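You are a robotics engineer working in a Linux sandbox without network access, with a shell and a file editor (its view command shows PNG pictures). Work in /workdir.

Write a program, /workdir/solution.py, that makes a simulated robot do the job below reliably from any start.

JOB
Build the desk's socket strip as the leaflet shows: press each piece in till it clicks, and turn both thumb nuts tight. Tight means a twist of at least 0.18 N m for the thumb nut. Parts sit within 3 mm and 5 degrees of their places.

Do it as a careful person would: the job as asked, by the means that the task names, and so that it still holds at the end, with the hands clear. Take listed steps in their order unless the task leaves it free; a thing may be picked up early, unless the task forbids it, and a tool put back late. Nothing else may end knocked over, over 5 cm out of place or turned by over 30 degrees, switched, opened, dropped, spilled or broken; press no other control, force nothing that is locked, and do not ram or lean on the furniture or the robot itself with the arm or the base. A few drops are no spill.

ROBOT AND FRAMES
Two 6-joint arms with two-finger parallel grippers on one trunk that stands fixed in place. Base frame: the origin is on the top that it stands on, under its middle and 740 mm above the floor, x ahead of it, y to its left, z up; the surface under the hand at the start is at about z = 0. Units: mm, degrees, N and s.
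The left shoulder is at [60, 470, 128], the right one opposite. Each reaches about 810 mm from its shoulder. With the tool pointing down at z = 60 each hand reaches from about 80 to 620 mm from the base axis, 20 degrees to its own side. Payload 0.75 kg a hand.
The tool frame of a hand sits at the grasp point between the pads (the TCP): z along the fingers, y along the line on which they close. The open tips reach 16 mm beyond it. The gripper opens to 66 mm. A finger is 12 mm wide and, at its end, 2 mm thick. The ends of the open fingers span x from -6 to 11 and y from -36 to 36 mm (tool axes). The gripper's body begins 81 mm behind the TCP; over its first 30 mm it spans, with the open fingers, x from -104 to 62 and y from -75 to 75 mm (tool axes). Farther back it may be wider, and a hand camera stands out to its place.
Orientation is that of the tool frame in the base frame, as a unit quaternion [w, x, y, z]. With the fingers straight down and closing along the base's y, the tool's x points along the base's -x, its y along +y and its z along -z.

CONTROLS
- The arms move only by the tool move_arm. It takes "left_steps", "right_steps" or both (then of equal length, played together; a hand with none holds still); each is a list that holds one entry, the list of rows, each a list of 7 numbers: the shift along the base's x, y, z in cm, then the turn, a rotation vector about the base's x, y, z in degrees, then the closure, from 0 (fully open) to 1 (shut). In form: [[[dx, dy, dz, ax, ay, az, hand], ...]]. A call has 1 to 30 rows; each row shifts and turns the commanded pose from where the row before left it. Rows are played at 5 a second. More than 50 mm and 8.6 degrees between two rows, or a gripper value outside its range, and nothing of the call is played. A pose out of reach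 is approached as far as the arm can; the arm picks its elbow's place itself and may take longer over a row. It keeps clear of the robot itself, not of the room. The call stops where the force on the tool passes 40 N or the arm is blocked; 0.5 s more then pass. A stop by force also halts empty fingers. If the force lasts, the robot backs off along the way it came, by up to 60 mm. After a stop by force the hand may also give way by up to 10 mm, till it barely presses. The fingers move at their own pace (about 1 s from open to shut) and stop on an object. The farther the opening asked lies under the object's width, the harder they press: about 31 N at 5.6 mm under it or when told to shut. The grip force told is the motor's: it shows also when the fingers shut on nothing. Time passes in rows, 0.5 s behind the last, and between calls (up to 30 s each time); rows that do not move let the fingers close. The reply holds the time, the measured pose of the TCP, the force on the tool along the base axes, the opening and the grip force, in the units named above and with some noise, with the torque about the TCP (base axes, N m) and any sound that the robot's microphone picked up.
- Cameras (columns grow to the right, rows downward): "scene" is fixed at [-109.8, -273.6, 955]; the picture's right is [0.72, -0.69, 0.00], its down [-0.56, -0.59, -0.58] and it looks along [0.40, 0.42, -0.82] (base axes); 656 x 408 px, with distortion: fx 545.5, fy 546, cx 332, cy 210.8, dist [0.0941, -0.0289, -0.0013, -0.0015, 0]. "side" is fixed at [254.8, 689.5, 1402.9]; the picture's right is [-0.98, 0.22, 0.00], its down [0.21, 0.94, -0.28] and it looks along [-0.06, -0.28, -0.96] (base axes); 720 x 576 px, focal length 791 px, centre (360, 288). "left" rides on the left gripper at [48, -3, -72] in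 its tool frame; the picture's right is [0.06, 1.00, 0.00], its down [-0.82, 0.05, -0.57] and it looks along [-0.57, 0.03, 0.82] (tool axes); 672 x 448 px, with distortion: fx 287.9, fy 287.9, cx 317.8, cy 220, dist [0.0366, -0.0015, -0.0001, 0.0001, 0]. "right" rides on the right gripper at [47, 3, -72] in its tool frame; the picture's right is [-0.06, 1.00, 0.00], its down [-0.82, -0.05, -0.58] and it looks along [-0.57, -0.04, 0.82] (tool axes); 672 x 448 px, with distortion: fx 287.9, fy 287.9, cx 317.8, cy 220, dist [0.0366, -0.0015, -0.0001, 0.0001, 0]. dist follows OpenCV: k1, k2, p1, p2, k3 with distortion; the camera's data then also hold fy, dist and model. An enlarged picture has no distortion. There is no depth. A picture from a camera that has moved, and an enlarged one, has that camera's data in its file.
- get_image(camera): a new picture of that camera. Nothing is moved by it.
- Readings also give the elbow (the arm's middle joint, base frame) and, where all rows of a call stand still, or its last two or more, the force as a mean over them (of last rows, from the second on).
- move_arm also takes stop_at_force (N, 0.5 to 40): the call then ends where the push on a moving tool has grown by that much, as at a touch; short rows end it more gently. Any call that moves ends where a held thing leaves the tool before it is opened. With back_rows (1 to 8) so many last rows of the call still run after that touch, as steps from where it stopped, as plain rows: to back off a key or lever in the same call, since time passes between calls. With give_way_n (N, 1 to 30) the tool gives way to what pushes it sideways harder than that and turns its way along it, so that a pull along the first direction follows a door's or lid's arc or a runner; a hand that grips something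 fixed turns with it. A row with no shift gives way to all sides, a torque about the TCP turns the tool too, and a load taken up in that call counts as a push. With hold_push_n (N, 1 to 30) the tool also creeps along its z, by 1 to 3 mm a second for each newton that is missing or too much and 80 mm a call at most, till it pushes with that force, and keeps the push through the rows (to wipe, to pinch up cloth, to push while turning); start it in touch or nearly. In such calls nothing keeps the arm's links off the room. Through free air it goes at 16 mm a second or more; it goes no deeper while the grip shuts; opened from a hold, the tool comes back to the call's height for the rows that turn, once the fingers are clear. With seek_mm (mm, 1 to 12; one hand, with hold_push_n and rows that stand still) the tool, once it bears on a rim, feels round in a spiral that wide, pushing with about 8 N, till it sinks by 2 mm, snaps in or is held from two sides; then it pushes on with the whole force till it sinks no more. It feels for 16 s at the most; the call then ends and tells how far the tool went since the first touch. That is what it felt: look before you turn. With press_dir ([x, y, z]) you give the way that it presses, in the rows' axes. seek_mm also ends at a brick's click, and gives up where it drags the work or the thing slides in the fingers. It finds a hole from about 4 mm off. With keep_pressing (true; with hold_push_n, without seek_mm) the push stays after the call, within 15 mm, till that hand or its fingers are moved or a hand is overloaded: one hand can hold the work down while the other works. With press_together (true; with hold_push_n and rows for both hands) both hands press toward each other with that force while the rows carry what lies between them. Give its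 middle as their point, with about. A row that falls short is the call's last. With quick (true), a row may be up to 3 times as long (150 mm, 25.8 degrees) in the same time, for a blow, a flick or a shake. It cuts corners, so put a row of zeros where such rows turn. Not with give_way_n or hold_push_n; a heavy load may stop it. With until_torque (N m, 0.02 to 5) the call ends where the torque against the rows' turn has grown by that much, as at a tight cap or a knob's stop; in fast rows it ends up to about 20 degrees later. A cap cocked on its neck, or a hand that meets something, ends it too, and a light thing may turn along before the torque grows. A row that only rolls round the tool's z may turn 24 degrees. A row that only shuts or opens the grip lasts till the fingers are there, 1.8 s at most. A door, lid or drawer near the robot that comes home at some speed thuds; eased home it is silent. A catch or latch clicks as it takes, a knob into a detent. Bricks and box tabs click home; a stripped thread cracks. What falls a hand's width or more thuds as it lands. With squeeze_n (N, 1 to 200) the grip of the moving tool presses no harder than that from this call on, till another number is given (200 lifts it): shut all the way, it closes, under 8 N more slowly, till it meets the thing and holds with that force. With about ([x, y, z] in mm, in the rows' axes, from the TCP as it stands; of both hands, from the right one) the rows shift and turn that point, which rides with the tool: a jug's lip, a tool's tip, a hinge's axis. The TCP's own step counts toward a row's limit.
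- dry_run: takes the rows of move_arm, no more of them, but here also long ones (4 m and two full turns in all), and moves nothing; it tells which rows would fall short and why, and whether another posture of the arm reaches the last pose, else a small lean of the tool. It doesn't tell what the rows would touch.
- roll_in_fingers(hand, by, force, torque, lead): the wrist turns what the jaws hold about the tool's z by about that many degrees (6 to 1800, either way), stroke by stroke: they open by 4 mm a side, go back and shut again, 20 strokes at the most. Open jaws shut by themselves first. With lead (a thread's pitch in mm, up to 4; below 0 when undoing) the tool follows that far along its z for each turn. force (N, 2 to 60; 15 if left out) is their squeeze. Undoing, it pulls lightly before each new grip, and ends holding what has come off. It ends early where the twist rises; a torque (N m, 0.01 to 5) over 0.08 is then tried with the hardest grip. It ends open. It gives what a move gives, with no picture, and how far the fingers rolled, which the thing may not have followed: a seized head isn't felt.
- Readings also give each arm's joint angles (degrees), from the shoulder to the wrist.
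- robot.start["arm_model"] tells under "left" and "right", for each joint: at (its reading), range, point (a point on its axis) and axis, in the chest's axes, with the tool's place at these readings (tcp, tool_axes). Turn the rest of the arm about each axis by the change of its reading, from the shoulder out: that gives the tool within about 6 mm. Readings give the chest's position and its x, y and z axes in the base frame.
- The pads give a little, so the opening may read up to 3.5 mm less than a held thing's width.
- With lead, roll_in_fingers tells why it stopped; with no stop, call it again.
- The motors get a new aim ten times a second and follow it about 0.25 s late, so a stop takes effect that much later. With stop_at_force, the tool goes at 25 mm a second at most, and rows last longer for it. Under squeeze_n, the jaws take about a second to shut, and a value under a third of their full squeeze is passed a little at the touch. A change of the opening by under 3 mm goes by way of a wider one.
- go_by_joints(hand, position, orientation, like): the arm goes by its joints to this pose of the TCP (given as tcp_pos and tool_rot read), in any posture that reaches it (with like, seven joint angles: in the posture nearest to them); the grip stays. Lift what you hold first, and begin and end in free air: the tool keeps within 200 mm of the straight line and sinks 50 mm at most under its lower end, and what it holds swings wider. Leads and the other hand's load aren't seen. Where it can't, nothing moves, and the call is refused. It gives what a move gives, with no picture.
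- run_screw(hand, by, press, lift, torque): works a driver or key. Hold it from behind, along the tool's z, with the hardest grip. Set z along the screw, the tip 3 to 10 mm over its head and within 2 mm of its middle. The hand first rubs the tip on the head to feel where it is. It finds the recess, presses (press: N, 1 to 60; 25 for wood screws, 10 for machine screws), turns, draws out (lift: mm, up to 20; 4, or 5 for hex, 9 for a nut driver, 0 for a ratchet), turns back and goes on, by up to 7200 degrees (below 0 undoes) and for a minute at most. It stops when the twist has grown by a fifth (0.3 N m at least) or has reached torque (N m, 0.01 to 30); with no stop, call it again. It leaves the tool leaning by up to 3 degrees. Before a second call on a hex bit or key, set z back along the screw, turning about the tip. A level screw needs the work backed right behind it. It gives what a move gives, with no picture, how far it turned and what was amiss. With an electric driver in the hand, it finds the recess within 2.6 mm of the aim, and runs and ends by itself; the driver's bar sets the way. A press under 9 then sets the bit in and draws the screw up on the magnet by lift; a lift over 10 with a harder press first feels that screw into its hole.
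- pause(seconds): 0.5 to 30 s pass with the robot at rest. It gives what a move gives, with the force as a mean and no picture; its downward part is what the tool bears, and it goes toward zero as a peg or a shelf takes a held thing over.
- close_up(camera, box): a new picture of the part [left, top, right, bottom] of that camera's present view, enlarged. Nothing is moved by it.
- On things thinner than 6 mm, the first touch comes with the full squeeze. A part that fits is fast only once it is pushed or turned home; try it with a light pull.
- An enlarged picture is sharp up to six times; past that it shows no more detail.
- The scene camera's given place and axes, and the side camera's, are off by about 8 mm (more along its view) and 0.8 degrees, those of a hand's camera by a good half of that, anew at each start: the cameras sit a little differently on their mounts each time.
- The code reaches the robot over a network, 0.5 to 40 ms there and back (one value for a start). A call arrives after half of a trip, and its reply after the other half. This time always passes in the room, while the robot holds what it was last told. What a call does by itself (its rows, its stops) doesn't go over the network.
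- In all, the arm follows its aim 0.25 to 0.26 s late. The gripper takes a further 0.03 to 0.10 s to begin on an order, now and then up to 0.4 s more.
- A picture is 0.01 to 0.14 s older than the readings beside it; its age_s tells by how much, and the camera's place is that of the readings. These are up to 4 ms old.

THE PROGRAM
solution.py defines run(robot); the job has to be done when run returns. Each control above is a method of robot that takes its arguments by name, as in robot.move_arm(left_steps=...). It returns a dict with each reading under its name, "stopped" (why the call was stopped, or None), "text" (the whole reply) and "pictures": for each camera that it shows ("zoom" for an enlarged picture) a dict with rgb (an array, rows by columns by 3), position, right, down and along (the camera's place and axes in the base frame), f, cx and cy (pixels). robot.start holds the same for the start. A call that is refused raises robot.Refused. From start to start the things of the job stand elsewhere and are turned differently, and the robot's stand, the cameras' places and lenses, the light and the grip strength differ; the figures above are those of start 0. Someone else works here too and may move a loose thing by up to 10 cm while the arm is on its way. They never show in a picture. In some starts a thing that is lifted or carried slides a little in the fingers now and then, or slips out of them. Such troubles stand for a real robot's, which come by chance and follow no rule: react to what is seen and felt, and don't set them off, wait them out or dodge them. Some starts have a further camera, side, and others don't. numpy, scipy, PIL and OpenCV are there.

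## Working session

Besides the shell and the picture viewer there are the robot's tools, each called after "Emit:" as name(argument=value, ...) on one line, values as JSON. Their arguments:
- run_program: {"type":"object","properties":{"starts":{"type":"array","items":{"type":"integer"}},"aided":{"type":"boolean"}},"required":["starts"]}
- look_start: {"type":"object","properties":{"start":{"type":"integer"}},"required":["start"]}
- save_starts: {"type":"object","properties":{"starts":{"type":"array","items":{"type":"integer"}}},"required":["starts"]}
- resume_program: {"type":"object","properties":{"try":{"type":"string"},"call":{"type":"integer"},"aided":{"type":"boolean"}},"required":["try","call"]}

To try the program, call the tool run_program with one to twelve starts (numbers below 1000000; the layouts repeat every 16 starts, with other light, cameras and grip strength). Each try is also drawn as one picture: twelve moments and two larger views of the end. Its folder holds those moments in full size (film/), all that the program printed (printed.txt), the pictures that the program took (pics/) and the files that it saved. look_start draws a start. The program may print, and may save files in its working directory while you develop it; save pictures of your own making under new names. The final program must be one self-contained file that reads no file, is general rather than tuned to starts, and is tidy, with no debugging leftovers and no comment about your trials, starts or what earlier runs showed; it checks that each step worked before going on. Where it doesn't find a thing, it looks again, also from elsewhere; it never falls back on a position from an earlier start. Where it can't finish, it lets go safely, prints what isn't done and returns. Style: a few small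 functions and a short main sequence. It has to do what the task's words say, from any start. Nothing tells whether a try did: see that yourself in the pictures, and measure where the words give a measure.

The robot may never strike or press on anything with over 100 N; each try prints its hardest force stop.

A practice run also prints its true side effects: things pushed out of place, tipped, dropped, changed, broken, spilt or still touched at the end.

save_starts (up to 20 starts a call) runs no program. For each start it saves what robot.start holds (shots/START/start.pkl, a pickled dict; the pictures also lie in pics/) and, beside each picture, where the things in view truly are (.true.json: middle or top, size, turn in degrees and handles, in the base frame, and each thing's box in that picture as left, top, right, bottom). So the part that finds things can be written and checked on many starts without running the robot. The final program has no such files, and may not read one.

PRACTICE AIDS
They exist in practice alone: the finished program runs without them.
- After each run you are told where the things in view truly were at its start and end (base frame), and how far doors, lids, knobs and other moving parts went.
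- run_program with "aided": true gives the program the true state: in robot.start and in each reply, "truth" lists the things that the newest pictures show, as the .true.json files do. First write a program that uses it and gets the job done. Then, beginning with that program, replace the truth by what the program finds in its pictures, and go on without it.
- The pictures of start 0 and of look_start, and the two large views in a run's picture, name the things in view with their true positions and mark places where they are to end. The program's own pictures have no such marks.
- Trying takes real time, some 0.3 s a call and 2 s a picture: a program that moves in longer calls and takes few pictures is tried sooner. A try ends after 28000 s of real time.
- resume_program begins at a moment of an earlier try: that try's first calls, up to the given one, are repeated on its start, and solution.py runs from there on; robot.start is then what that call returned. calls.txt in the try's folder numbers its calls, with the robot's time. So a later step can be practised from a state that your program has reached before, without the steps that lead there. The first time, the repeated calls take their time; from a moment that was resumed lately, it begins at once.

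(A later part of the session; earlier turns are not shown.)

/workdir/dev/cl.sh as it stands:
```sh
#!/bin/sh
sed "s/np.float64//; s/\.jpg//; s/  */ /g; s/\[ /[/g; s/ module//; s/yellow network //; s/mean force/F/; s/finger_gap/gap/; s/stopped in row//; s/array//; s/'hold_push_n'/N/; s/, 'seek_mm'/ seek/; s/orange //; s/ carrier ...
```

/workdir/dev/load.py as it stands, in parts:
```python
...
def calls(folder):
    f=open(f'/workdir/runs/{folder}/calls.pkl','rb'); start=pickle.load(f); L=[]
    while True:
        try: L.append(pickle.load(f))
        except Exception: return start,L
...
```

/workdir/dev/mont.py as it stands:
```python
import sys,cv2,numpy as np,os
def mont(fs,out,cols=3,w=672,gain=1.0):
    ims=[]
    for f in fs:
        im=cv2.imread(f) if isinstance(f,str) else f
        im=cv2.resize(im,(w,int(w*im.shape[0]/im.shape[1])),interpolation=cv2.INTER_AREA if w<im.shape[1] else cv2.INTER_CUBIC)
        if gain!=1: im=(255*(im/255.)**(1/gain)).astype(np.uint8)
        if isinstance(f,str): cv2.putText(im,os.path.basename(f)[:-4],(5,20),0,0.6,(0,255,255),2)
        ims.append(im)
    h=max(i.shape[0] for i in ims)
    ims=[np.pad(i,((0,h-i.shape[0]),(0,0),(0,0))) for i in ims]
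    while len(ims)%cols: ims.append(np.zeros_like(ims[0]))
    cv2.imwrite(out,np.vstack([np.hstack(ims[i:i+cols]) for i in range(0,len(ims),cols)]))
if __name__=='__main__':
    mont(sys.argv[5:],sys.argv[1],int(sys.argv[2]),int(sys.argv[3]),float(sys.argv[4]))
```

Emit:
run_program(starts=[16,17,18,19,21,23,24,25,26,27,28,31])

```text
start 16: the program ran to its end; ended at 1411 s after 910 calls; force stops 3, the hardest at 47 N; side effects: none; picture: runs/021_start16/film.png
truly, at the start (base frame, mm): socket trough middle [287.0, 245.0, 26.0], turned -91.0 degrees; face frame middle [378.0, 228.0, 8.0], turned -92.0 degrees; black switch module middle [179.0, 573.0, 19.0], turned 138.0 degrees; grey fuse module middle [408.0, 482.0, 17.0], turned -84.0 degrees; white socket module middle [498.0, 579.0, 17.0], turned -47.0 degrees; red socket module middle [230.0, 498.0, 17.0], turned 77.0 degrees; green charging module middle [61.0, 325.0, 17.0], turned -61.0 degrees; blue network module middle [343.0, 587.0, 17.0], turned -17.0 degrees; thumb nut middle [533.0, -42.0, 8.0], turned -21.0 degrees; yellow network insert middle [200.0, 18.0, 15.0], turned -21.0 degrees; thumb nut middle [448.0, 22.0, 8.0], turned -4.0 degrees; yellow network insert middle [221.0, 88.0, 15.0], turned -22.0 degrees; white charger middle [440.0, -150.0, 12.0], turned 120.0 degrees; black charger middle [250.0, -134.0, 12.0], turned -126.0 degrees; orange fuse carrier middle [383.0, 13.0, 15.0], turned 100.0 degrees; red spray head middle [251.0, -240.0, 37.0], turned -90.0 degrees
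truly, at the end (base frame, mm): socket trough middle [274.0, 249.0, 26.0], turned -93.0 degrees; face frame middle [274.0, 249.0, 32.0], turned -93.0 degrees; black switch module middle [281.0, 371.0, 28.0], turned 86.0 degrees; grey fuse module middle [278.0, 322.0, 25.0], turned 177.0 degrees; white socket module middle [275.0, 273.0, 25.0], turned -94.0 degrees; red socket module middle [272.0, 224.0, 25.0], turned -94.0 degrees; green charging module middle [269.0, 175.0, 25.0], turned -93.0 degrees; blue network module middle [266.0, 127.0, 25.0], turned -93.0 degrees; thumb nut middle [264.0, 81.0, 54.0], turned 58.0 degrees; yellow network insert middle [266.0, 116.0, 41.0], turned -93.0 degrees; thumb nut middle [284.0, 416.0, 48.0], turned 139.0 degrees; yellow network insert middle [267.0, 137.0, 41.0], turned 87.0 degrees; white charger middle [275.0, 274.0, 52.0], turned -94.0 degrees; black charger middle [272.0, 224.0, 57.0], turned -94.0 degrees; orange fuse carrier middle [278.0, 322.0, 41.0], turned -11.0 degrees; red label bottle middle [330.0, -328.0, 67.0], turned -90.0 degrees
Trouble: neither hand can get onto the red socket module.
Trouble: the black charger is not down in its seat.
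The socket strip is built.

start 17: the program ran to its end; ended at 1446 s after 906 calls; force stops 0; side effects: none; picture: runs/021_start17/film.png
truly, at the start (base frame, mm): socket trough middle [310.0, 85.0, 26.0], turned -92.0 degrees; face frame middle [438.0, 175.0, 8.0], turned -87.0 degrees; black switch module middle [74.0, 229.0, 19.0], turned -60.0 degrees; grey fuse module middle [584.0, 387.0, 17.0], turned 56.0 degrees; white socket module middle [236.0, 387.0, 17.0], turned 133.0 degrees; red socket module middle [428.0, 453.0, 17.0], turned -35.0 degrees; green charging module middle [167.0, 136.0, 17.0], turned 143.0 degrees; blue network module middle [313.0, 379.0, 17.0], turned -81.0 degrees; thumb nut middle [506.0, -232.0, 8.0], turned 94.0 degrees; yellow network insert middle [184.0, -123.0, 15.0], turned 7.0 degrees; thumb nut middle [455.0, -76.0, 8.0], turned 158.0 degrees; yellow network insert middle [103.0, -191.0, 15.0], turned -100.0 degrees; white charger middle [442.0, -249.0, 12.0], turned -161.0 degrees; black charger middle [220.0, -5.0, 12.0], turned 174.0 degrees; orange fuse carrier middle [92.0, 84.0, 15.0], turned -119.0 degrees; green spray head middle [431.0, -340.0, 37.0], turned -90.0 degrees
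truly, at the end (base frame, mm): socket trough middle [306.0, 77.0, 26.0], turned -93.0 degrees; face frame middle [306.0, 77.0, 32.0], turned -94.0 degrees; black switch module middle [313.0, 200.0, 28.0], turned -93.0 degrees; grey fuse module middle [310.0, 151.0, 25.0], turned -93.0 degrees; white socket module middle [308.0, 102.0, 25.0], turned 87.0 degrees; red socket module middle [305.0, 53.0, 25.0], turned -94.0 degrees; green charging module middle [302.0, 4.0, 25.0], turned 87.0 degrees; blue network module middle [298.0, -45.0, 26.0], turned 87.0 degrees; thumb nut middle [296.0, -90.0, 48.0], turned 90.0 degrees; yellow network insert middle [297.0, -55.0, 43.0], turned 87.0 degrees; thumb nut middle [316.0, 245.0, 48.0], turned 18.0 degrees; yellow network insert middle [298.0, -34.0, 42.0], turned -94.0 degrees; white charger middle [308.0, 102.0, 52.0], turned 87.0 degrees; black charger middle [305.0, 52.0, 57.0], turned 86.0 degrees; orange fuse carrier middle [310.0, 151.0, 41.0], turned -56.0 degrees; red label bottle middle [330.0, -428.0, 67.0], turned -90.0 degrees
Trouble: the thumb nut is not where it was.
Trouble: the trough is not where it was.
The socket strip is built.

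start 18: the program ran to its end; ended at 1162 s after 742 calls; force stops 0; side effects: none; picture: runs/021_start18/film.png
truly, at the start (base frame, mm): socket trough middle [306.0, 240.0, 26.0], turned -83.0 degrees; face frame middle [407.0, 264.0, 8.0], turned -91.0 degrees; black switch module middle [489.0, 390.0, 19.0], turned 95.0 degrees; grey fuse module middle [180.0, 241.0, 17.0], turned 163.0 degrees; white socket module middle [241.0, 546.0, 17.0], turned -12.0 degrees; red socket module middle [190.0, 383.0, 17.0], turned -76.0 degrees; green charging module middle [482.0, 298.0, 17.0], turned -14.0 degrees; blue network module middle [479.0, 560.0, 17.0], turned 153.0 degrees; thumb nut middle [485.0, 146.0, 8.0], turned 55.0 degrees; yellow network insert middle [156.0, 17.0, 15.0], turned 57.0 degrees; thumb nut middle [500.0, -118.0, 8.0], turned -29.0 degrees; yellow network insert middle [90.0, -12.0, 15.0], turned -105.0 degrees; white charger middle [160.0, 106.0, 12.0], turned -155.0 degrees; black charger middle [531.0, 10.0, 12.0], turned -10.0 degrees; orange fuse carrier middle [228.0, 8.0, 15.0], turned 69.0 degrees; spray caddy middle [299.0, -500.0, 21.0], turned -90.0 degrees
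truly, at the end (base frame, mm): socket trough middle [297.0, 244.0, 26.0], turned -82.0 degrees; face frame middle [297.0, 243.0, 32.0], turned -82.0 degrees; black switch module middle [279.0, 365.0, 27.0], turned 98.0 degrees; grey fuse module middle [286.0, 317.0, 25.0], turned -172.0 degrees; white socket module middle [293.0, 268.0, 25.0], turned -82.0 degrees; red socket module middle [300.0, 220.0, 25.0], turned -82.0 degrees; green charging module middle [307.0, 171.0, 25.0], turned 98.0 degrees; blue network module middle [314.0, 123.0, 25.0], turned 98.0 degrees; thumb nut middle [320.0, 78.0, 54.0], turned -29.0 degrees; yellow network insert middle [315.0, 112.0, 41.0], turned 99.0 degrees; thumb nut middle [273.0, 410.0, 48.0], turned 46.0 degrees; yellow network insert middle [312.0, 134.0, 41.0], turned -81.0 degrees; white charger middle [293.0, 269.0, 52.0], turned -82.0 degrees; black charger middle [300.0, 220.0, 57.0], turned 98.0 degrees; orange fuse carrier middle [286.0, 317.0, 41.0], turned -165.0 degrees; spray caddy middle [299.0, -500.0, 21.0], turned -90.0 degrees
Trouble: the thumb nut is not where it was.
The socket strip is built.

start 19: the program ran to its end; ended at 1448 s after 879 calls; force stops 0; side effects: none; picture: runs/021_start19/film.png
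truly, at the start (base frame, mm): socket trough middle [222.0, 153.0, 26.0], turned -96.0 degrees; face frame middle [334.0, 169.0, 8.0], turned -87.0 degrees; black switch module middle [426.0, 373.0, 19.0], turned 171.0 degrees; grey fuse module middle [186.0, 393.0, 17.0], turned -93.0 degrees; white socket module middle [535.0, 451.0, 17.0], turned -144.0 degrees; red socket module middle [395.0, 449.0, 17.0], turned 77.0 degrees; green charging module middle [81.0, 303.0, 17.0], turned -79.0 degrees; blue network module middle [293.0, 451.0, 17.0], turned -130.0 degrees; thumb nut middle [106.0, 49.0, 8.0], turned 141.0 degrees; yellow network insert middle [93.0, -65.0, 15.0], turned 22.0 degrees; thumb nut middle [342.0, -164.0, 8.0], turned 84.0 degrees; yellow network insert middle [291.0, -220.0, 15.0], turned 144.0 degrees; white charger middle [132.0, -187.0, 12.0], turned -18.0 degrees; black charger middle [437.0, -159.0, 12.0], turned 49.0 degrees; orange fuse carrier middle [428.0, 189.0, 15.0], turned 16.0 degrees; blue label bottle middle [370.0, -378.0, 67.0], turned -90.0 degrees
truly, at the end (base frame, mm): socket trough middle [216.0, 149.0, 26.0], turned -97.0 degrees; face frame middle [215.0, 148.0, 32.0], turned -98.0 degrees; black switch module middle [232.0, 270.0, 27.0], turned -98.0 degrees; grey fuse module middle [225.0, 222.0, 25.0], turned 173.0 degrees; white socket module middle [219.0, 173.0, 25.0], turned -97.0 degrees; red socket module middle [212.0, 124.0, 25.0], turned -98.0 degrees; green charging module middle [206.0, 76.0, 25.0], turned -98.0 degrees; blue network module middle [199.0, 27.0, 26.0], turned 83.0 degrees; thumb nut middle [194.0, -18.0, 48.0], turned 162.0 degrees; yellow network insert middle [200.0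, 38.0, 42.0], turned 84.0 degrees; thumb nut middle [237.0, 315.0, 48.0], turned -96.0 degrees; yellow network insert middle [197.0, 16.0, 42.0], turned -96.0 degrees; white charger middle [219.0, 173.0, 52.0], turned -97.0 degrees; black charger middle [212.0, 124.0, 57.0], turned 82.0 degrees; orange fuse carrier middle [225.0, 222.0, 41.0], turned 67.0 degrees; red label bottle middle [280.0, -378.0, 67.0], turned -90.0 degrees
Trouble: the black charger is not where it was.
The socket strip is built.

start 21: the program ran to its end; ended at 1324 s after 865 calls; force stops 0; side effects: none; picture: runs/021_start21/film.png
truly, at the start (base frame, mm): socket trough middle [209.0, 21.0, 26.0], turned 95.0 degrees; face frame middle [390.0, 79.0, 8.0], turned -87.0 degrees; black switch module middle [213.0, 366.0, 19.0], turned 68.0 degrees; grey fuse module middle [135.0, 308.0, 17.0], turned -113.0 degrees; white socket module middle [402.0, 330.0, 17.0], turned -33.0 degrees; red socket module middle [300.0, 303.0, 17.0], turned 176.0 degrees; green charging module middle [470.0, 6.0, 17.0], turned -2.0 degrees; blue network module middle [484.0, 376.0, 17.0], turned 132.0 degrees; thumb nut middle [173.0, -204.0, 8.0], turned 108.0 degrees; yellow network insert middle [249.0, -244.0, 15.0], turned 136.0 degrees; thumb nut middle [301.0, -197.0, 8.0], turned -11.0 degrees; yellow network insert middle [467.0, -60.0, 15.0], turned 164.0 degrees; white charger middle [302.0, 60.0, 12.0], turned 128.0 degrees; black charger middle [631.0, -188.0, 12.0], turned -35.0 degrees; orange fuse carrier middle [493.0, 183.0, 15.0], turned 32.0 degrees; blue spray head middle [341.0, -340.0, 37.0], turned -90.0 degrees
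truly, at the end (base frame, mm): socket trough middle [205.0, 8.0, 26.0], turned 92.0 degrees; face frame middle [205.0, 8.0, 32.0], turned -89.0 degrees; black switch module middle [208.0, -114.0, 27.0], turned -88.0 degrees; grey fuse module middle [207.0, -65.0, 25.0], turned 2.0 degrees; white socket module middle [205.0, -16.0, 25.0], turned -89.0 degrees; red socket module middle [204.0, 33.0, 25.0], turned 92.0 degrees; green charging module middle [203.0, 82.0, 26.0], turned -89.0 degrees; blue network module middle [201.0, 131.0, 25.0], turned 91.0 degrees; thumb nut middle [209.0, -160.0, 48.0], turned 100.0 degrees; yellow network insert middle [201.0, 142.0, 41.0], turned -89.0 degrees; thumb nut middle [200.0, 176.0, 48.0], turned -53.0 degrees; yellow network insert middle [201.0, 120.0, 41.0], turned -90.0 degrees; white charger middle [205.0, -17.0, 52.0], turned 91.0 degrees; black charger middle [204.0, 33.0, 57.0], turned 92.0 degrees; orange fuse carrier middle [207.0, -65.0, 41.0], turned 114.0 degrees; red label bottle middle [330.0, -428.0, 67.0], turned -90.0 degrees
The socket strip is built.

start 23: the program ran to its end; ended at 1457 s after 917 calls; force stops 2, the hardest at 49 N; side effects: none; picture: runs/021_start23/film.png
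truly, at the start (base frame, mm): socket trough middle [316.0, 233.0, 26.0], turned -88.0 degrees; face frame middle [454.0, 231.0, 8.0], turned -83.0 degrees; black switch module middle [511.0, 557.0, 19.0], turned -27.0 degrees; grey fuse module middle [212.0, 528.0, 17.0], turned -134.0 degrees; white socket module middle [421.0, 483.0, 17.0], turned -146.0 degrees; red socket module middle [524.0, 472.0, 17.0], turned -155.0 degrees; green charging module middle [212.0, 217.0, 17.0], turned 169.0 degrees; blue network module middle [340.0, 554.0, 17.0], turned -95.0 degrees; thumb nut middle [92.0, 119.0, 8.0], turned 102.0 degrees; yellow network insert middle [331.0, -141.0, 15.0], turned -52.0 degrees; thumb nut middle [202.0, 146.0, 8.0], turned 167.0 degrees; yellow network insert middle [459.0, 19.0, 15.0], turned -91.0 degrees; white charger middle [112.0, -85.0, 12.0], turned -140.0 degrees; black charger middle [505.0, -124.0, 12.0], turned -162.0 degrees; orange fuse carrier middle [206.0, -34.0, 15.0], turned 114.0 degrees; blue label bottle middle [420.0, -328.0, 67.0], turned -90.0 degrees
truly, at the end (base frame, mm): socket trough middle [310.0, 238.0, 26.0], turned -88.0 degrees; face frame middle [310.0, 237.0, 32.0], turned -89.0 degrees; black switch module middle [307.0, 360.0, 27.0], turned -89.0 degrees; grey fuse module middle [308.0, 311.0, 25.0], turned 91.0 degrees; white socket module middle [309.0, 262.0, 25.0], turned 92.0 degrees; red socket module middle [310.0, 213.0, 25.0], turned -89.0 degrees; green charging module middle [312.0, 164.0, 25.0], turned 91.0 degrees; blue network module middle [313.0, 115.0, 25.0], turned 91.0 degrees; thumb nut middle [305.0, 406.0, 48.0], turned 171.0 degrees; yellow network insert middle [313.0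, 104.0, 41.0], turned 91.0 degrees; thumb nut middle [314.0, 70.0, 48.0], turned 48.0 degrees; yellow network insert middle [313.0, 126.0, 41.0], turned -90.0 degrees; white charger middle [112.0, -85.0, 12.0], turned -140.0 degrees; black charger middle [505.0, -124.0, 12.0], turned -162.0 degrees; orange fuse carrier middle [308.0, 312.0, 42.0], turned 174.0 degrees; red label bottle middle [330.0, -328.0, 67.0], turned -90.0 degrees
Trouble: the red socket module is not down in its seat.
Trouble: the thumb nut did not go in.
Trouble: neither hand can get at the white charger.
Trouble: neither hand can get at the white charger.
Trouble: neither hand can get at the white charger.
Trouble: neither hand can get at the white charger.
Trouble: neither hand can get at the white charger.
Trouble: neither hand can get at the white charger.
Trouble: neither hand can get at the white charger.
Trouble: neither hand can get at the white charger.
Trouble: neither hand can get at the white charger.
Trouble: neither hand can get at the white charger.
Trouble: neither hand can get at the white charger.
Trouble: neither hand can get at the white charger.
Trouble: neither hand can get at the white charger.
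Trouble: neither hand can get at the white charger.
Not fitted: white charger, black charger.

start 24: the program ran to its end; ended at 1242 s after 748 calls; force stops 0; side effects: none; picture: runs/021_start24/film.png
truly, at the start (base frame, mm): socket trough middle [296.0, 101.0, 26.0], turned -90.0 degrees; face frame middle [384.0, 129.0, 8.0], turned -86.0 degrees; black switch module middle [480.0, 314.0, 19.0], turned -158.0 degrees; grey fuse module middle [99.0, 310.0, 17.0], turned 100.0 degrees; white socket module middle [613.0, 409.0, 17.0], turned -28.0 degrees; red socket module middle [217.0, 499.0, 17.0], turned -164.0 degrees; green charging module middle [419.0, 403.0, 17.0], turned 163.0 degrees; blue network module middle [294.0, 414.0, 17.0], turned 139.0 degrees; thumb nut middle [505.0, -164.0, 8.0], turned -151.0 degrees; yellow network insert middle [466.0, 166.0, 15.0], turned 162.0 degrees; thumb nut middle [114.0, 30.0, 8.0], turned -126.0 degrees; yellow network insert middle [173.0, -60.0, 15.0], turned 173.0 degrees; white charger middle [359.0, -205.0, 12.0], turned -136.0 degrees; black charger middle [118.0, -243.0, 12.0], turned -160.0 degrees; orange fuse carrier middle [418.0, -156.0, 23.0], turned -32.0 degrees; blue label bottle middle [420.0, -428.0, 67.0], turned -90.0 degrees
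truly, at the end (base frame, mm): socket trough middle [290.0, 90.0, 26.0], turned -91.0 degrees; face frame middle [290.0, 91.0, 32.0], turned -91.0 degrees; black switch module middle [292.0, 213.0, 28.0], turned -91.0 degrees; grey fuse module middle [291.0, 164.0, 25.0], turned 89.0 degrees; white socket module middle [290.0, 115.0, 25.0], turned -90.0 degrees; red socket module middle [289.0, 65.0, 26.0], turned 89.0 degrees; green charging module middle [289.0, 17.0, 25.0], turned 89.0 degrees; blue network module middle [288.0, -32.0, 25.0], turned 89.0 degrees; thumb nut middle [288.0, -78.0, 48.0], turned 36.0 degrees; yellow network insert middle [289.0, -21.0, 41.0], turned 90.0 degrees; thumb nut middle [292.0, 258.0, 48.0], turned 113.0 degrees; yellow network insert middle [288.0, -43.0, 41.0], turned 89.0 degrees; white charger middle [359.0, -205.0, 12.0], turned -136.0 degrees; black charger middle [118.0, -243.0, 12.0], turned -160.0 degrees; orange fuse carrier middle [418.0, -156.0, 23.0], turned -32.0 degrees; red label bottle middle [330.0, -428.0, 67.0], turned -90.0 degrees
Trouble: neither hand can get at the orange fuse carrier.
Trouble: neither hand can get at the orange fuse carrier.
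Trouble: neither hand can get at the orange fuse carrier.
Trouble: neither hand can get at the orange fuse carrier.
Trouble: neither hand can get at the orange fuse carrier.
Trouble: neither hand can get at the orange fuse carrier.
Trouble: neither hand can get at the orange fuse carrier.
Trouble: neither hand can get at the orange fuse carrier.
Trouble: neither hand can get at the orange fuse carrier.
Trouble: neither hand can get at the orange fuse carrier.
Trouble: neither hand can get at the orange fuse carrier.
Trouble: neither hand can get at the orange fuse carrier.
Trouble: neither hand can get at the orange fuse carrier.
Not fitted: orange fuse carrier, white charger, black charger.

start 25: the simulator could not run this start; take another

start 26: the program ran to its end; ended at 1501 s after 861 calls; force stops 1, the hardest at 43 N; side effects: none; picture: runs/021_start26/film.png
truly, at the start (base frame, mm): socket trough middle [177.0, 72.0, 26.0], turned 118.0 degrees; face frame middle [410.0, 127.0, 8.0], turned -111.0 degrees; black switch module middle [252.0, 311.0, 19.0], turned -43.0 degrees; grey fuse module middle [527.0, 373.0, 17.0], turned 105.0 degrees; white socket module middle [623.0, 430.0, 17.0], turned -124.0 degrees; red socket module middle [450.0, 361.0, 17.0], turned -86.0 degrees; green charging module middle [382.0, 391.0, 17.0], turned -13.0 degrees; blue network module middle [137.0, 330.0, 17.0], turned -123.0 degrees; thumb nut middle [140.0, -153.0, 8.0], turned 153.0 degrees; yellow network insert middle [507.0, -128.0, 15.0], turned -73.0 degrees; thumb nut middle [405.0, -217.0, 8.0], turned -166.0 degrees; yellow network insert middle [349.0, -180.0, 15.0], turned 167.0 degrees; white charger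 middle [323.0, -270.0, 12.0], turned 32.0 degrees; black charger middle [564.0, -248.0, 12.0], turned 111.0 degrees; orange fuse carrier middle [493.0, -85.0, 15.0], turned -96.0 degrees; blue spray head middle [341.0, -340.0, 37.0], turned -90.0 degrees
truly, at the end (base frame, mm): socket trough middle [177.0, 71.0, 26.0], turned 118.0 degrees; face frame middle [178.0, 71.0, 32.0], turned 118.0 degrees; black switch module middle [235.0, -36.0, 27.0], turned -62.0 degrees; grey fuse module middle [212.0, 7.0, 25.0], turned 118.0 degrees; white socket module middle [189.0, 50.0, 25.0], turned -62.0 degrees; red socket module middle [166.0, 93.0, 25.0], turned -62.0 degrees; green charging module middle [143.0, 136.0, 25.0], turned -62.0 degrees; blue network module middle [119.0, 179.0, 25.0], turned -62.0 degrees; thumb nut middle [257.0, -77.0, 48.0], turned -173.0 degrees; yellow network insert middle [125.0, 170.0, 41.0], turned -62.0 degrees; thumb nut middle [98.0, 219.0, 48.0], turned 109.0 degrees; yellow network insert middle [114.0, 189.0, 41.0], turned 118.0 degrees; white charger middle [189.0, 49.0, 52.0], turned 118.0 degrees; black charger middle [166.0, 93.0, 57.0], turned -62.0 degrees; orange fuse carrier middle [212.0, 7.0, 41.0], turned -96.0 degrees; red label bottle middle [330.0, -428.0, 67.0], turned -90.0 degrees
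Trouble: the thumb nut is not where it was.
The socket strip is built.

start 27: the program ran to its end; ended at 1727 s after 1113 calls; force stops 4, the hardest at 44 N; side effects: none; picture: runs/021_start27/film.png
truly, at the start (base frame, mm): socket trough middle [276.0, 184.0, 26.0], turned -89.0 degrees; face frame middle [405.0, 220.0, 8.0], turned -90.0 degrees; black switch module middle [469.0, 581.0, 19.0], turned 160.0 degrees; grey fuse module middle [460.0, 476.0, 17.0], turned -107.0 degrees; white socket module middle [318.0, 471.0, 17.0], turned -18.0 degrees; red socket module middle [205.0, 439.0, 17.0], turned -13.0 degrees; green charging module middle [487.0, 363.0, 17.0], turned -177.0 degrees; blue network module middle [232.0, 557.0, 17.0], turned -71.0 degrees; thumb nut middle [353.0, -130.0, 8.0], turned 140.0 degrees; yellow network insert middle [480.0, -80.0, 15.0], turned -174.0 degrees; thumb nut middle [341.0, 188.0, 8.0], turned -64.0 degrees; yellow network insert middle [164.0, 34.0, 15.0], turned -47.0 degrees; white charger middle [480.0, 181.0, 12.0], turned 163.0 degrees; black charger middle [159.0, 211.0, 12.0], turned 141.0 degrees; orange fuse carrier middle [295.0, -115.0, 15.0], turned 45.0 degrees; blue label bottle middle [420.0, -328.0, 67.0], turned -90.0 degrees
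truly, at the end (base frame, mm): socket trough middle [270.0, 184.0, 26.0], turned -89.0 degrees; face frame middle [270.0, 183.0, 32.0], turned -90.0 degrees; black switch module middle [268.0, 306.0, 28.0], turned 91.0 degrees; grey fuse module middle [269.0, 257.0, 25.0], turned -179.0 degrees; white socket module middle [269.0, 209.0, 26.0], turned -89.0 degrees; red socket module middle [270.0, 159.0, 25.0], turned 91.0 degrees; green charging module middle [271.0, 110.0, 26.0], turned 91.0 degrees; blue network module middle [272.0, 61.0, 25.0], turned 91.0 degrees; thumb nut middle [268.0, 352.0, 48.0], turned -3.0 degrees; yellow network insert middle [272.0, 51.0, 42.0], turned 91.0 degrees; thumb nut middle [272.0, 16.0, 48.0], turned -52.0 degrees; yellow network insert middle [271.0, 73.0, 41.0], turned 90.0 degrees; white charger middle [269.0, 209.0, 53.0], turned -89.0 degrees; black charger middle [270.0, 159.0, 57.0], turned -89.0 degrees; orange fuse carrier middle [269.0, 257.0, 41.0], turned -10.0 degrees; red label bottle middle [330.0, -328.0, 67.0], turned -90.0 degrees
Trouble: the white charger is not down in its seat.
Trouble: the left arm was stopped.
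The socket strip is built.

start 28: the simulator could not run this start; take another

start 31: the program ran to its end; ended at 1491 s after 915 calls; force stops 0; side effects: none; picture: runs/021_start31/film.png
truly, at the start (base frame, mm): socket trough middle [298.0, 114.0, 26.0], turned -85.0 degrees; face frame middle [402.0, 103.0, 8.0], turned -90.0 degrees; black switch module middle [200.0, 221.0, 19.0], turned -149.0 degrees; grey fuse module middle [120.0, 304.0, 17.0], turned -41.0 degrees; white socket module middle [319.0, 355.0, 17.0], turned 30.0 degrees; red socket module middle [345.0, 479.0, 17.0], turned 110.0 degrees; green charging module middle [473.0, 388.0, 17.0], turned -93.0 degrees; blue network module middle [239.0, 445.0, 17.0], turned -148.0 degrees; thumb nut middle [215.0, -135.0, 8.0], turned -158.0 degrees; yellow network insert middle [201.0, -185.0, 15.0], turned -79.0 degrees; thumb nut middle [307.0, -210.0, 8.0], turned -88.0 degrees; yellow network insert middle [465.0, 96.0, 15.0], turned -95.0 degrees; white charger middle [162.0, -247.0, 12.0], turned -47.0 degrees; black charger middle [534.0, -237.0, 12.0], turned 33.0 degrees; orange fuse carrier middle [468.0, -206.0, 15.0], turned 61.0 degrees; leaflet middle [608.0, 79.0, 133.0], turned -86.0 degrees
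truly, at the end (base frame, mm): socket trough middle [297.0, 116.0, 26.0], turned -87.0 degrees; face frame middle [297.0, 116.0, 32.0], turned -87.0 degrees; black switch module middle [290.0, 238.0, 28.0], turned -87.0 degrees; grey fuse module middle [293.0, 189.0, 25.0], turned -87.0 degrees; white socket module middle [295.0, 140.0, 25.0], turned -87.0 degrees; red socket module middle [298.0, 91.0, 25.0], turned 94.0 degrees; green charging module middle [301.0, 42.0, 25.0], turned -87.0 degrees; blue network module middle [304.0, -7.0, 25.0], turned -87.0 degrees; thumb nut middle [287.0, 283.0, 48.0], turned 8.0 degrees; yellow network insert middle [305.0, -18.0, 41.0], turned -87.0 degrees; thumb nut middle [307.0, -52.0, 48.0], turned -25.0 degrees; yellow network insert middle [304.0, 4.0, 41.0], turned -87.0 degrees; white charger middle [296.0, 140.0, 52.0], turned 93.0 degrees; black charger middle [298.0, 91.0, 57.0], turned 94.0 degrees; orange fuse carrier middle [293.0, 189.0, 41.0], turned 129.0 degrees; red label bottle middle [330.0, -428.0, 67.0], turned -90.0 degrees
Trouble: the thumb nut is not where it was.
The socket strip is built.
```

```bash
cd /workdir; for s in 16 18; do echo "=== $s"; awk '/^== cp.*thumb nut/{p=1} /^== cp.*yellow/{p=0} p' runs/021_start$s/log.txt | grep -vE "^     f.* (trough|white|black ch|yellow|orange)" | dev/cl.sh 150 | grep -vE "^ stroke" | head -75; done
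```

```text
=== 16
== cp307 cpu=64 thumb nut
 fetch #307 t=426.7 thumb nut [534.2 -46.6 8 ] yaw 8 tilt 0
 f310_95 thumb nut s0.64 c1.00 sh1.00 m3.6 [-0.2 0.9 -0.3 0.3 -0 0.3]
 f312_96 thumb nut s0.56 c1.00 sh1.00 m2.7 [0 1.2 0.6 0.2 0.1 1.6]
 -> [('right', 'width', (26), 'gap', 25.1, 'lean', 20)]
== cp327 cpu=73 thumb nut
 f328_97 thumb nut s0.60 c0.97 sh1.00 m2.9 [0.6 0.6 -4.6 0.9 -0.8 -0.1]
 set_down #328 t=460 right
 f330_98 thumb nut s0.63 c0.98 sh0.99 m3.3 [-0.1 -0.4 0.4 0.2 -0.2 0 ]
== cp333 cpu=80 thumb nut
 fetch #333 t=478 thumb nut [120 120 8.] yaw 60 tilt 0
 f336_99 thumb nut s0.71 c1.00 sh1.00 m4 [-2.4 -6.4 0.8 -0.1 0.1 -0.9]
 f338_100 thumb nut s0.52 c1.00 sh1.00 m2.2 [-0.3 0.7 0.5 0.4 0.5 1 ]
 -> [('left', 'width', (26), 'gap', 25.1, 'lean', 1)]
== cp342 cpu=81 thumb nut
 f343_101 thumb nut s0.62 c0.96 sh0.95 m2.8 [-0.8 -2.2 -0.9 -1.6 -0.1 -0.3]
 line_up #343 t=495.1 left
 f345_102 thumb nut s0.59 c0.97 sh0.99 m2.6 [0.7 0.9 -0.2 -0.7 0.7 -0 ]
 f347_104 thumb nut s0.59 c0.98 sh1.00 m2.9 [-0.1 0.5 -0.5 0.2 -0.4 -0.1]
 f360_106 thumb nut s0.60 c0.98 sh1.00 m3.1 [0.2 0.2 -0.1 0.3 -0.6 0.1]
 -> (([-0 , 0.5, 11 , -0.1, 0.2, 0.1]), 'lean', 2)
 press_in #364 t=516.8 left
 #377 {N: 5} t: 529.2 | F: [-1.72, -0.09, 6.95] | gap: 24.8
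 f379_108 thumb nut s0.60 c0.98 sh1.00 m3 [0 0 1.4 -0.1 -1 -0.1]
 -> (([-0.8, 0.9, 5.2, 1.2, -0.1, 0.2]), 'clicks', 6)
 height_in_seat #381 t=534.9 thumb nut [283.2 74.5 53.3] yaw 180 tilt 1
 f382_111 thumb nut s0.74 c0.99 sh1.00 m4.3 [0.1 -0.2 7.5 0.1 -0.4 -0 ]
 -> ('sits', 'thumb nut', (7.5), ([0.2, 0.1, 7.5, 0.4, 0.1, -0 ]))
== cp382 cpu=85 thumb nut
 tighten #382 t=534.9 thumb nut [281.7 73.5 55.6] yaw 179 tilt 1
 #394 {'until_torque': 0.2} t: 554.8 | wrist_torque: [0.07, 0.03, -0.27] | gap: 23.4 |  5: the torque grew by the amount asked
 -> ((0.29), ([284.3, 241.7]))
 #421 {'until_torque': 0.2} t: 582.3 | wrist_torque: [0.26, 0, -0.2] | gap: 21.2 |  3: the torque grew by the amount asked
 -> ((0.36), ([280.7, 251.5]))
 height_in_seat #427 t=589.1 thumb nut [276.3 83.5 48.1] yaw 178 tilt 0
 f428_115 thumb nut s0.78 c0.95 sh1.00 m3.8 [-0.8 -0.7 7.2 2.1 0.2 0.2]
 -> ('sits', 'thumb nut', (7.2), ([0.7, -0.8, 7.2, -0.3, 2.1, 0.2]))
== cp428 cpu=87 thumb nut
 fetch #428 t=589.1 thumb nut [448.3 18.9 8 ] yaw 7 tilt 0
 f430_116 thumb nut s0.69 c1.00 sh1.00 m3.7 [-2.2 1.8 2.4 -0.2 0.1 -3.8]
 f430_117 block s0.98 c0.77 sh0.43 m5.5 [0.7 5.6 -0.6 0.4 -0.1 0.1]
 f432_118 thumb nut s0.56 c1.00 sh1.00 m2.8 [-0.1 0.5 0.1 -0.1 0 -1.2]
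 -> [('left', 'width', (26), 'gap', 24.8, 'lean', 9)]
== cp446 cpu=96 thumb nut
 f447_119 thumb nut s0.57 c0.95 sh0.96 m2.4 [1.7 -3.8 -0.3 -1.9 -1.2 0.3]
 set_down #447 t=617.3 left
 f449_120 thumb nut s0.57 c0.96 sh1.00 m2.7 [0.5 1.1 -0.2 0 0.1 0.3]
== cp452 cpu=104 thumb nut
 fetch #452 t=633.8 thumb nut [390 120 8.] yaw 90 tilt 0
 f454_121 thumb nut s0.70 c1.00 sh1.00 m4 [0.7 1.5 1.2 0 -0.1 2.5]
 f456_122 thumb nut s0.49 c1.00 sh1.00 m2 [-0.2 0.7 0.1 0.4 0.3 -0.4]
 -> [('left', 'width', (26), 'gap', 24.6, 'lean', 1)]
== cp463 cpu=105 thumb nut
 f464_123 thumb nut s0.59 c1.00 sh0.99 m2.7 [-1.4 0.3 0.9 -1 0.2 -0.3]
 line_up #464 t=648.8 left
 f466_124 thumb nut s0.55 c1.00 sh1.00 m2.4 [0.4 1.1 0.5 -0.1 0.4 -0.3]
 f468_126 thumb nut s0.56 c1.00 sh1.00 m2.8 [0.4 -0.1 -0.2 -0.6 -0.9 -0.2]
 f473_128 thumb nut s0.52 c1.00 sh1.00 m2.3 [-0.3 -0.4 -0 -0.4 0.3 -0.2]
 -> (([0.5, -0.2, 12.1, -0.5, 0.2, -0.3]), 'lean', 2)
 press_in #474 t=660 left
 #483 {N: 5} t: 669.5 | F: [0.86, -10.86, 7.22] | gap: 24.4
 f485_130 thumb nut s0.53 c1.00 sh1.00 m2.4 [-0.1 0.3 3 0.6 1.7 -0.1]
 -> (([1 , 1 , 5.9, -2.4, 0.7, -0.3]), 'clicks', 6)
 height_in_seat #487 t=675.2 thumb nut [283.9 412.4 54.5] yaw 176 tilt 2
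 f488_133 thumb nut s0.74 c1.00 sh1.00 m3.8 [0.8 -1.3 6.9 -0.3 1 -0.1]
 -> ('sits', 'thumb nut', (6.9), ([1.2, 0.9, 6.9, -1 , -0.3, -0.1]))
== cp488 cpu=108 thumb nut
 tighten #488 t=675.2 thumb nut [283.5 412.6 55.4] yaw 177 tilt 1
 -> (0, ([273.5, 246.1]))
 -> (0, ([273.7, 246.2]))
 -> (0, ([273.8, 246.2]))
 -> (0, ([273.5, 246.3]))
 -> (0, ([273.4, 246.3]))
 -> (0, ([273.5, 246.3]))
 -> (0, ([273.4, 246.3]))
=== 18
== cp307 cpu=69 thumb nut
 fetch #307 t=465.9 thumb nut [487.4 145.7 8 ] yaw 21 tilt 0
 f310_104 thumb nut s0.06 c0.01 sh0.96 m-6.1 [13 9.9 0.7 0 -0.2 0.2]
!! #310 Trouble('the thumb nut is not where it was')
 recover #310 t=474.5 left
== cp312 cpu=69 thumb nut
 search #312 t=477.2 thumb nut [487.4 145.7 8 ] yaw 21 tilt 0 MISSING
 find thumb nut [466 245.4 8 ] yaw 8 tilt 0
== cp318 cpu=70 thumb nut
 fetch #318 t=486.4 thumb nut [466 245.4 8 ] yaw 8 tilt 0
 f321_105 thumb nut s0.77 c1.00 sh1.00 m4.5 [2 -0.9 1.4 -0.2 0 -1 ]
 f323_106 thumb nut s0.58 c1.00 sh1.00 m2.7 [0.3 0.7 1.2 0.5 -0.1 2.5]
 -> [('left', 'width', (26), 'gap', 24.5, 'lean', 1)]
== cp335 cpu=71 thumb nut
 f336_107 thumb nut s0.61 c0.96 sh1.00 m2.8 [-0.4 -3.7 1.7 -1.4 0.5 -0.1]
 line_up #336 t=510.2 left
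 f338_108 thumb nut s0.68 c0.95 sh0.98 m3.6 [-0 -0.2 -0.6 -0.7 0.6 -0.1]
 f340_110 thumb nut s0.67 c0.97 sh0.93 m3.5 [0.1 -0.4 -0 -0.3 -0 -0.1]
 f345_112 thumb nut s0.68 c0.97 sh0.95 m3.6 [0.2 0.4 0.2 0.1 -0.2 -0.1]
 -> (([0.4, 0.4, 11.5, 0 , -0.1, 0.3]), 'lean', 2)
 press_in #352 t=524.3 left
 #356 {N: 5} t: 530.1 | F: [0.01, -3.3, 6.23] | gap: 24.5
 f358_114 thumb nut s0.68 c0.97 sh0.94 m3.6 [0.7 0.3 0.6 -0.5 0.2 0.1]
 -> (([0.4, -0.4, 6 , -0.2, -0.4, 0 ]), 'clicks', 6)
 height_in_seat #360 t=536.7 thumb nut [325.3 77.5 54.2] yaw -23 tilt 0
 f361_117 thumb nut s0.80 c0.99 sh1.00 m4.9 [-0.1 0 7.2 -0.6 -0.4 -0 ]
 -> ('sits', 'thumb nut', (7.2), ([-0 , -0.1, 7.2, 0.3, -0.6, -0 ]))
== cp361 cpu=74 thumb nut
 tighten #361 t=536.7 thumb nut [325.9 78.1 55.4] yaw -23 tilt 1
 #372 {'until_torque': 0.2} t: 553 | wrist_torque: [-0.37, -0.26, -0.15] | gap: 23.5 |  5: the torque grew by the amount asked
 -> ((0.33), ([305.8, 244.6]))
 height_in_seat #387 t=568.3 thumb nut [325.2 77.7 48.2] yaw -23 tilt 0
 f388_120 thumb nut s0.75 c1.00 sh1.00 m4.4 [0.3 0.2 6.4 0.3 -0.9 0.1]
 -> ('sits', 'thumb nut', (6.4), ([-0.1, 0.4, 6.4, 0.9, 0.2, 0.1]))
== cp388 cpu=75 thumb nut
 fetch #388 t=568.3 thumb nut [504.7 -120.1 8 ] yaw 14 tilt 0
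 f391_121 thumb nut s0.77 c1.00 sh1.00 m4.5 [0.8 2 3.9 -0.1 -0.1 -3.8]
 f393_122 thumb nut s0.58 c1.00 sh1.00 m2.9 [0.6 1 0.2 -0.1 0.4 -1 ]
 -> [('right', 'width', (26), 'gap', 24.4, 'lean', 0)]
== cp397 cpu=82 thumb nut
 f398_123 thumb nut s0.65 c1.00 sh0.98 m3.3 [0.6 -1.5 0.9 -2.2 -0.3 0.1]
 set_down #398 t=591.1 right
 f401_124 thumb nut s0.65 c0.97 sh0.98 m3.5 [-0.1 0.1 -0.1 -0.5 0.3 -0 ]
== cp404 cpu=89 thumb nut
 fetch #404 t=610.9 thumb nut [150 -90 8.] yaw 180 tilt 0
 f407_125 thumb nut s0.69 c1.00 sh1.00 m3.8 [-1.7 -5.4 1.2 -0.1 -0.2 0.2]
 f409_126 thumb nut s0.57 c1.00 sh1.00 m2.8 [0.3 -0.7 0.2 -0 0.3 -1.9]
 -> [('left', 'width', (26), 'gap', 24.4, 'lean', 0)]
== cp414 cpu=90 thumb nut
 f415_127 thumb nut s0.61 c0.95 sh0.99 m2.9 [1.2 0.8 0.3 1.6 -1.3 0.1]
 line_up #415 t=629.1 left
 f417_128 thumb nut s0.61 c0.93 sh1.00 m2.7 [0.4 0 -0.3 0.4 0.2 -0 ]
 f419_130 thumb nut s0.59 c0.95 sh1.00 m2.6 [0.2 -0.1 0 -0.1 -0.2 0.1]
 f422_132 thumb nut s0.58 c0.95 sh0.98 m2.7 [0 0.4 -0.1 -0.3 -0.4 -0 ]
 -> (([-0.6, 0.1, 12.5, 0.2, 0.3, -0 ]), 'lean', 2)
 press_in #423 t=639.8 left
 #426 {N: 5} t: 644.9 | F: [-0.12, 1.37, 6.65] | gap: 24.2
 f428_134 thumb nut s0.59 c0.95 sh0.99 m2.8 [-0.4 -0 0 -0.1 -1.4 -0.1]
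 -> (([-0.2, 0.5, 5 , 1.4, -0.4, -0.1]), 'clicks', 6)
 height_in_seat #430 t=651.2 thumb nut [285.5 412.4 53.4] yaw 127 tilt 1
 f431_137 thumb nut s0.78 c1.00 sh1.00 m4.7 [-0.2 0.3 6.3 -0 -0.7 0.2]
 -> ('sits', 'thumb nut', (6.3), ([-0.4, -0.2, 6.3, 0.7, -0.1, 0.2]))
== cp431 cpu=94 thumb nut
 tighten #431 t=651.2 thumb nut [284.8 412.4 54.8] yaw 127 tilt 1
 -> (0, ([305.2, 244.9]))
 -> (0, ([305.2, 244.7]))
 -> (0, ([305 , 244.7]))
 -> (0, ([304.8, 244.7]))
 -> (0, ([304.6, 244.6]))
 -> (0, ([304.5, 244.5]))
 -> (0, ([304.4, 244.5]))
 -> (0, ([304.2, 244.4]))
 #513 {'until_torque': 0.2} t: 800.1 | wrist_torque: [0.07, 0, -0.28] | gap: 24.2 |  8: the torque grew by the amount asked
 -> ((0.32), ([304.1, 244.4]))
 height_in_seat #520 t=807.7 thumb nut [279.5 410.6 48.4] yaw 128 tilt 0
```

```bash
cd /workdir/dev; cat > t43.py <<'E'
from load import *
folder,a,b=sys.argv[1],int(sys.argv[2]),int(sys.argv[3])
start,L=calls(folder)
for n in range(a,b+1):
    name,kw,r=L[n-1]
    if name!='move_arm': print(n,name); continue
    s='left' if 'left_steps' in kw else 'right'; rows=np.array(kw[s+'_steps'][0]); w,x,y,z=r[s+'_tool_rot']; R=Rotation.from_quat([x,y,z,w]).as_matrix()
    print(n,len(rows),(rows[:,:3].sum(0)*10).round(1),rows[:,3:6].sum(0).round(1),'g%.1f'%r[s+'_finger_gap'],np.round(r[s+'_tcp_pos'],1),'z',(R[:2,2]*57.3).round(1),'j6 %.0f'%r[s+'_joint angles'][-1],'F',np.round(r[s+'_contact_force']).astype(int),'T',np.round(r[s+'_wrist_torque'],2),r.get('heard','') or '')
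E
python3 t43.py 021_start16 383 412 | cl.sh 150 2>/dev/null || python3 t43.py 021_start16 383 412 | ./cl.sh 150; python3 t43.py 021_start18 362 387 | ./cl.sh 150
```

```text
383 25 [-4.7 -3.3 -38.4] [8.3 0.1 -121.1] g39.8 [284.5 69.9 87.1] z [3.5 1.1] j6 -30 F [1 -2 2] T [0.06 0.02 -0.01] 
384 10 [0 0 0.] [-12.7 -3.2 191 ] g39.8 [282.6 71.9 85.3] z [3.4 1.8] j6 161 F [-1 4 0] T [-0.04 -0.02 0 ] 
385 4 [0 0 0.] [0.8 0.4 -12 ] g39.8 [282.9 71.4 84.8] z [3.4 2.1] j6 150 F [-2 2 0] T [0 -0.01 0.01] 
386 close_up
387 6 [1.6 0.4 -21.7] [-2.2 0.2 0 ] g39.8 [285.4 68.7 68.3] z [3.4 -0.3] j6 149 F [-1 -1 2] T [0.09 0.04 -0.03] 
388 1 [-1.4 2.8 -4 ] [0.4 -0.1 -0.1] g39.8 [283.2 72.6 60.7] z [3.2 -0 ] j6 149 F [0 -1 0] T [0.11 0 0.03] 
389 1 [0.7 -1.1 -2.6] [0.1 -0.3 0.1] g39.8 [283.7 72.9 60.2] z [3.4 0 ] j6 149 F [0 -1 1] T [0.04 0.02 0.02] 
390 1 [0.2 -1.4 -2 ] [0 -0.1 0.3] g39.8 [284.3 72.3 58.1] z [3.5 0.1] j6 149 F [0 2 0] T [-0.01 0.02 0.01] 
391 1 [-0.4 -0.9 0 ] [-0.1 0 -0.3] g39.8 [284.3 72.5 56.9] z [3.5 0.3] j6 149 F [-1 2 0] T [0.05 0.02 -0.04] 
392 1 [-0.4 -1.1 0 ] [-0.3 0 -0.2] g39.8 [283.9 72.1 55.6] z [3.4 0.4] j6 149 F [-2 4 0] T [0 -0.06 -0.02] 
393 2 [0 0 0.] [0 0 0.] g23.4 [283.5 70.3 55.3] z [3.5 -0 ] j6 149 F [0 2 4] T [0.06 0.1 0.01] 
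394 24 [0 0 0.] [15.9 -1.6 -264.5] g23.4 [283 70.7 55.1] z [3 -0.1] j6 100 F [2 0 3] T [0.07 0.03 -0.27] 
395 2 [0 0 0.] [0.2 -0.1 -2.5] g23.4 [283 70.7 55.2] z [3 -0.1] j6 100 F [0 0 -2] T [-0.14 -0.01 0.16] 
396 2 [0 0 0.] [0.2 -0.1 -2.5] g23.4 [283 70.8 55.2] z [3.1 -0.1] j6 98 F [0 -1 -1] T [-0.06 0.02 0.21] 
397 2 [0 0 0.] [0.2 -0.1 -2.5] g23.4 [283.1 70.9 55.2] z [3.1 -0.1] j6 95 F [-1 1 0] T [-0.02 -0.04 0.22] 
398 2 [0 0 0.] [0.2 -0.1 -2.5] g23.4 [283.1 70.9 55.2] z [3.1 -0.1] j6 92 F [-1 1 1] T [-0.09 -0.05 0.21] 
399 2 [0 0 0.] [0.2 -0.1 -2.5] g23.4 [283.1 71 55.2] z [3.1 -0.1] j6 90 F [-2 2 -1] T [-0.15 -0.14 0.25] 
400 2 [0 0 0.] [0.2 -0.1 -2.5] g23.4 [283.1 71 55.2] z [3.1 -0 ] j6 88 F [-1 3 0] T [-0.18 -0.2 0.29] 
401 2 [0 0 0.] [0.2 -0.1 -2.5] g23.4 [283.1 71 55.2] z [3.2 -0.1] j6 85 F [-1 1 -1] T [-0.08 -0.01 0.22] 
402 2 [0 0 0.] [0.2 -0.1 -2.5] g23.4 [283.1 71.1 55.2] z [3.1 0.1] j6 82 F [-1 1 0] T [-0.06 -0.04 0.16] 
403 2 [0 0 0.] [0.2 -0 -2.5] g23.4 [283.1 71.1 55.1] z [3 -0.] j6 80 F [0 0 1] T [-0.01 -0.01 0.2 ] 
404 2 [0 0 0.] [0.2 -0 -2.5] g23.4 [283.1 71.1 55.2] z [3.1 0 ] j6 77 F [0 -2 -1] T [0 0.01 0.17] 
405 2 [0 0 0.] [0.2 -0 -2.5] g23.4 [283.1 71.2 55.1] z [3.1 0.1] j6 75 F [0 0 0] T [0.12 0.06 0.19] 
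406 2 [0 0 0.] [0.2 -0 -2.5] g23.4 [283.1 71.2 55.1] z [3 0.] j6 73 F [1 -1 0] T [0.1 0.08 0.17] 
407 2 [0 0 0.] [0.2 -0 -2.5] g23.4 [283 71.2 55.1] z [3.1 -0 ] j6 70 F [1 -2 1] T [0.15 0.1 0.19] 
408 2 [0 0 0.] [0.2 -0.1 -2.5] g23.4 [283 71.3 55.1] z [3.1 0 ] j6 68 F [1 1 0] T [0.06 0.06 0.23] 
409 2 [0 0 0.] [0.2 -0 -2.5] g23.4 [283 71.3 55.2] z [3.1 0.1] j6 65 F [2 0 0] T [0.18 0.03 0.22] 
410 2 [0 0 0.] [0.2 -0 -2.5] g23.4 [283 71.4 55.2] z [3 0.1] j6 62 F [-2 2 -4] T [0.03 0.06 0.18] 
411 2 [0 0 0.] [0 0 0.] g39.1 [281.1 68.7 55.2] z [2.7 -0.4] j6 62 F [-1 -1 -4] T [-0.03 -0.03 0 ] 
412 3 [1.2 -0.3 26.5] [-0.8 -0.7 0.2] g39.1 [278.8 72 59.7] z [2.1 1 ] j6 62 F [0 -3 -9] T [-0.26 -0.05 0.01] 
362 14 [4.8 0.3 -38.5] [-0.2 2.1 60.2] g39.5 [324.3 78.2 87.5] z [-1 -0.1] j6 -28 F [1 -1 1] T [0.1 0.03 -0.01] 
363 10 [0 0 0.] [3.5 1.6 189.8] g39.5 [323.3 79.9 84.8] z [-1.8 0.5] j6 162 F [0 2 0] T [0 0.04 0 ] 
364 4 [0 0 0.] [-0.4 0 -12 ] g39.5 [323.5 79.7 84.7] z [-1.7 0.5] j6 150 F [-1 3 1] T [-0.01 0.03 0.01] 
365 close_up
366 6 [-4.4 -3 -19.9] [-0.3 -1.1 -0.5] g39.5 [321.5 76.7 69 ] z [-0.6 0.1] j6 151 F [0 -1 1] T [0.08 0.04 0.03] 
367 1 [-1.9 0.3 -4 ] [-0.1 0.4 0.5] g39.5 [320 76.3 65.2] z [-0.6 -0.2] j6 151 F [0 0 1] T [0.05 0.05 0 ] 
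368 1 [-0.4 0.8 -4 ] [0.2 0.3 0.5] g39.5 [318.4 76.8 60.7] z [-1 -0.2] j6 151 F [0 -1 1] T [0.09 0.06 0.01] 
369 1 [1.2 0.3 -0.9] [0.2 -0.1 0.2] g39.5 [318.1 78.4 56.9] z [-1.2 0.5] j6 152 F [-1 3 -1] T [-0.06 -0.07 -0.05] 
370 1 [1.5 -1.4 0 ] [-0.5 -0.3 -0.3] g39.5 [319.1 77.2 56.6] z [-0.9 0.2] j6 152 F [0 0 1] T [0.07 0.08 -0.01] 
371 2 [0 0 0.] [0 0 0.] g23.5 [320.7 77.9 56.5] z [-0.8 0.3] j6 152 F [-2 2 0] T [0.07 0.01 0 ] 
372 24 [0 0 0.] [-2.4 0.7 -265 ] g23.5 [320.7 78 56.5] z [-1.6 0.2] j6 116 F [0 -1 -4] T [-0.37 -0.26 -0.15] 
373 2 [0 0 0.] [-0 -0 -2.5] g23.5 [320.6 78 56.4] z [-1.6 0.2] j6 115 F [-1 0 1] T [-0.15 -0.25 0.14] 
374 2 [0 0 0.] [-0 -0 -2.5] g23.5 [320.5 78 56.4] z [-1.4 0.2] j6 113 F [-1 0 1] T [-0.19 -0.25 0.15] 
375 2 [0 0 0.] [-0 -0 -2.5] g23.5 [320.5 78 56.3] z [-1.4 0.3] j6 110 F [-1 0 1] T [-0.16 -0.28 0.19] 
376 2 [0 0 0.] [-0 -0 -2.5] g23.5 [320.4 78 56.3] z [-1.4 0.2] j6 108 F [-2 0 1] T [-0.19 -0.25 0.18] 
377 2 [0 0 0.] [-0 -0 -2.5] g23.5 [320.4 78.1 56.3] z [-1.4 0.2] j6 106 F [-1 -1 2] T [-0.22 -0.25 0.25] 
378 2 [0 0 0.] [-0 -0 -2.5] g23.5 [320.4 78.1 56.3] z [-1.3 0.2] j6 103 F [-2 1 5] T [-0.16 -0.37 0.24] 
379 2 [0 0 0.] [-0 -0 -2.5] g23.5 [320.4 78.1 56.3] z [-1.4 0.2] j6 101 F [-1 0 2] T [-0.16 -0.26 0.23] 
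380 2 [0 0 0.] [-0 -0 -2.5] g23.5 [320.4 78.2 56.3] z [-1.4 0.1] j6 98 F [-1 2 1] T [-0.24 -0.26 0.26] 
381 2 [0 0 0.] [-0 -0 -2.5] g23.5 [320.4 78.2 56.3] z [-1.4 0.1] j6 96 F [-2 0 4] T [-0.16 -0.32 0.29] 
382 2 [0 0 0.] [-0 -0 -2.5] g23.5 [320.4 78.2 56.3] z [-1.4 0.1] j6 94 F [-2 0 2] T [-0.17 -0.28 0.31] 
383 2 [0 0 0.] [-0 -0 -2.5] g23.5 [320.4 78.2 56.3] z [-1.4 0.2] j6 91 F [-1 0 1] T [-0.23 -0.26 0.27] 
384 2 [0 0 0.] [-0 -0 -2.5] g23.5 [320.4 78.3 56.3] z [-1.2 0.1] j6 89 F [0 0 0] T [-0.22 -0.28 0.34] 
385 2 [0 0 0.] [0 0 0.] g40.4 [319.9 78.8 56.7] z [-1.5 0.3] j6 87 F [-1 2 0] T [-0.06 -0.02 0.06] 
386 3 [0.5 -0.5 27 ] [-0.8 -0.6 0 ] g40.4 [319.8 79.3 69.8] z [-1.5 0.6] j6 87 F [0 0 -2] T [-0.09 -0.07 0 ] 
387 5 [-1 1.5 44.7] [0 0 -0.1] g40.4 [319.6 78.8 114.7] z [-1.6 0.5] j6 87 F [0 0 -2] T [-0.03 -0.07 -0.01] Exception ignored on flushing sys.stdout:
BrokenPipeError: [Errno 32] Broken pipe
```

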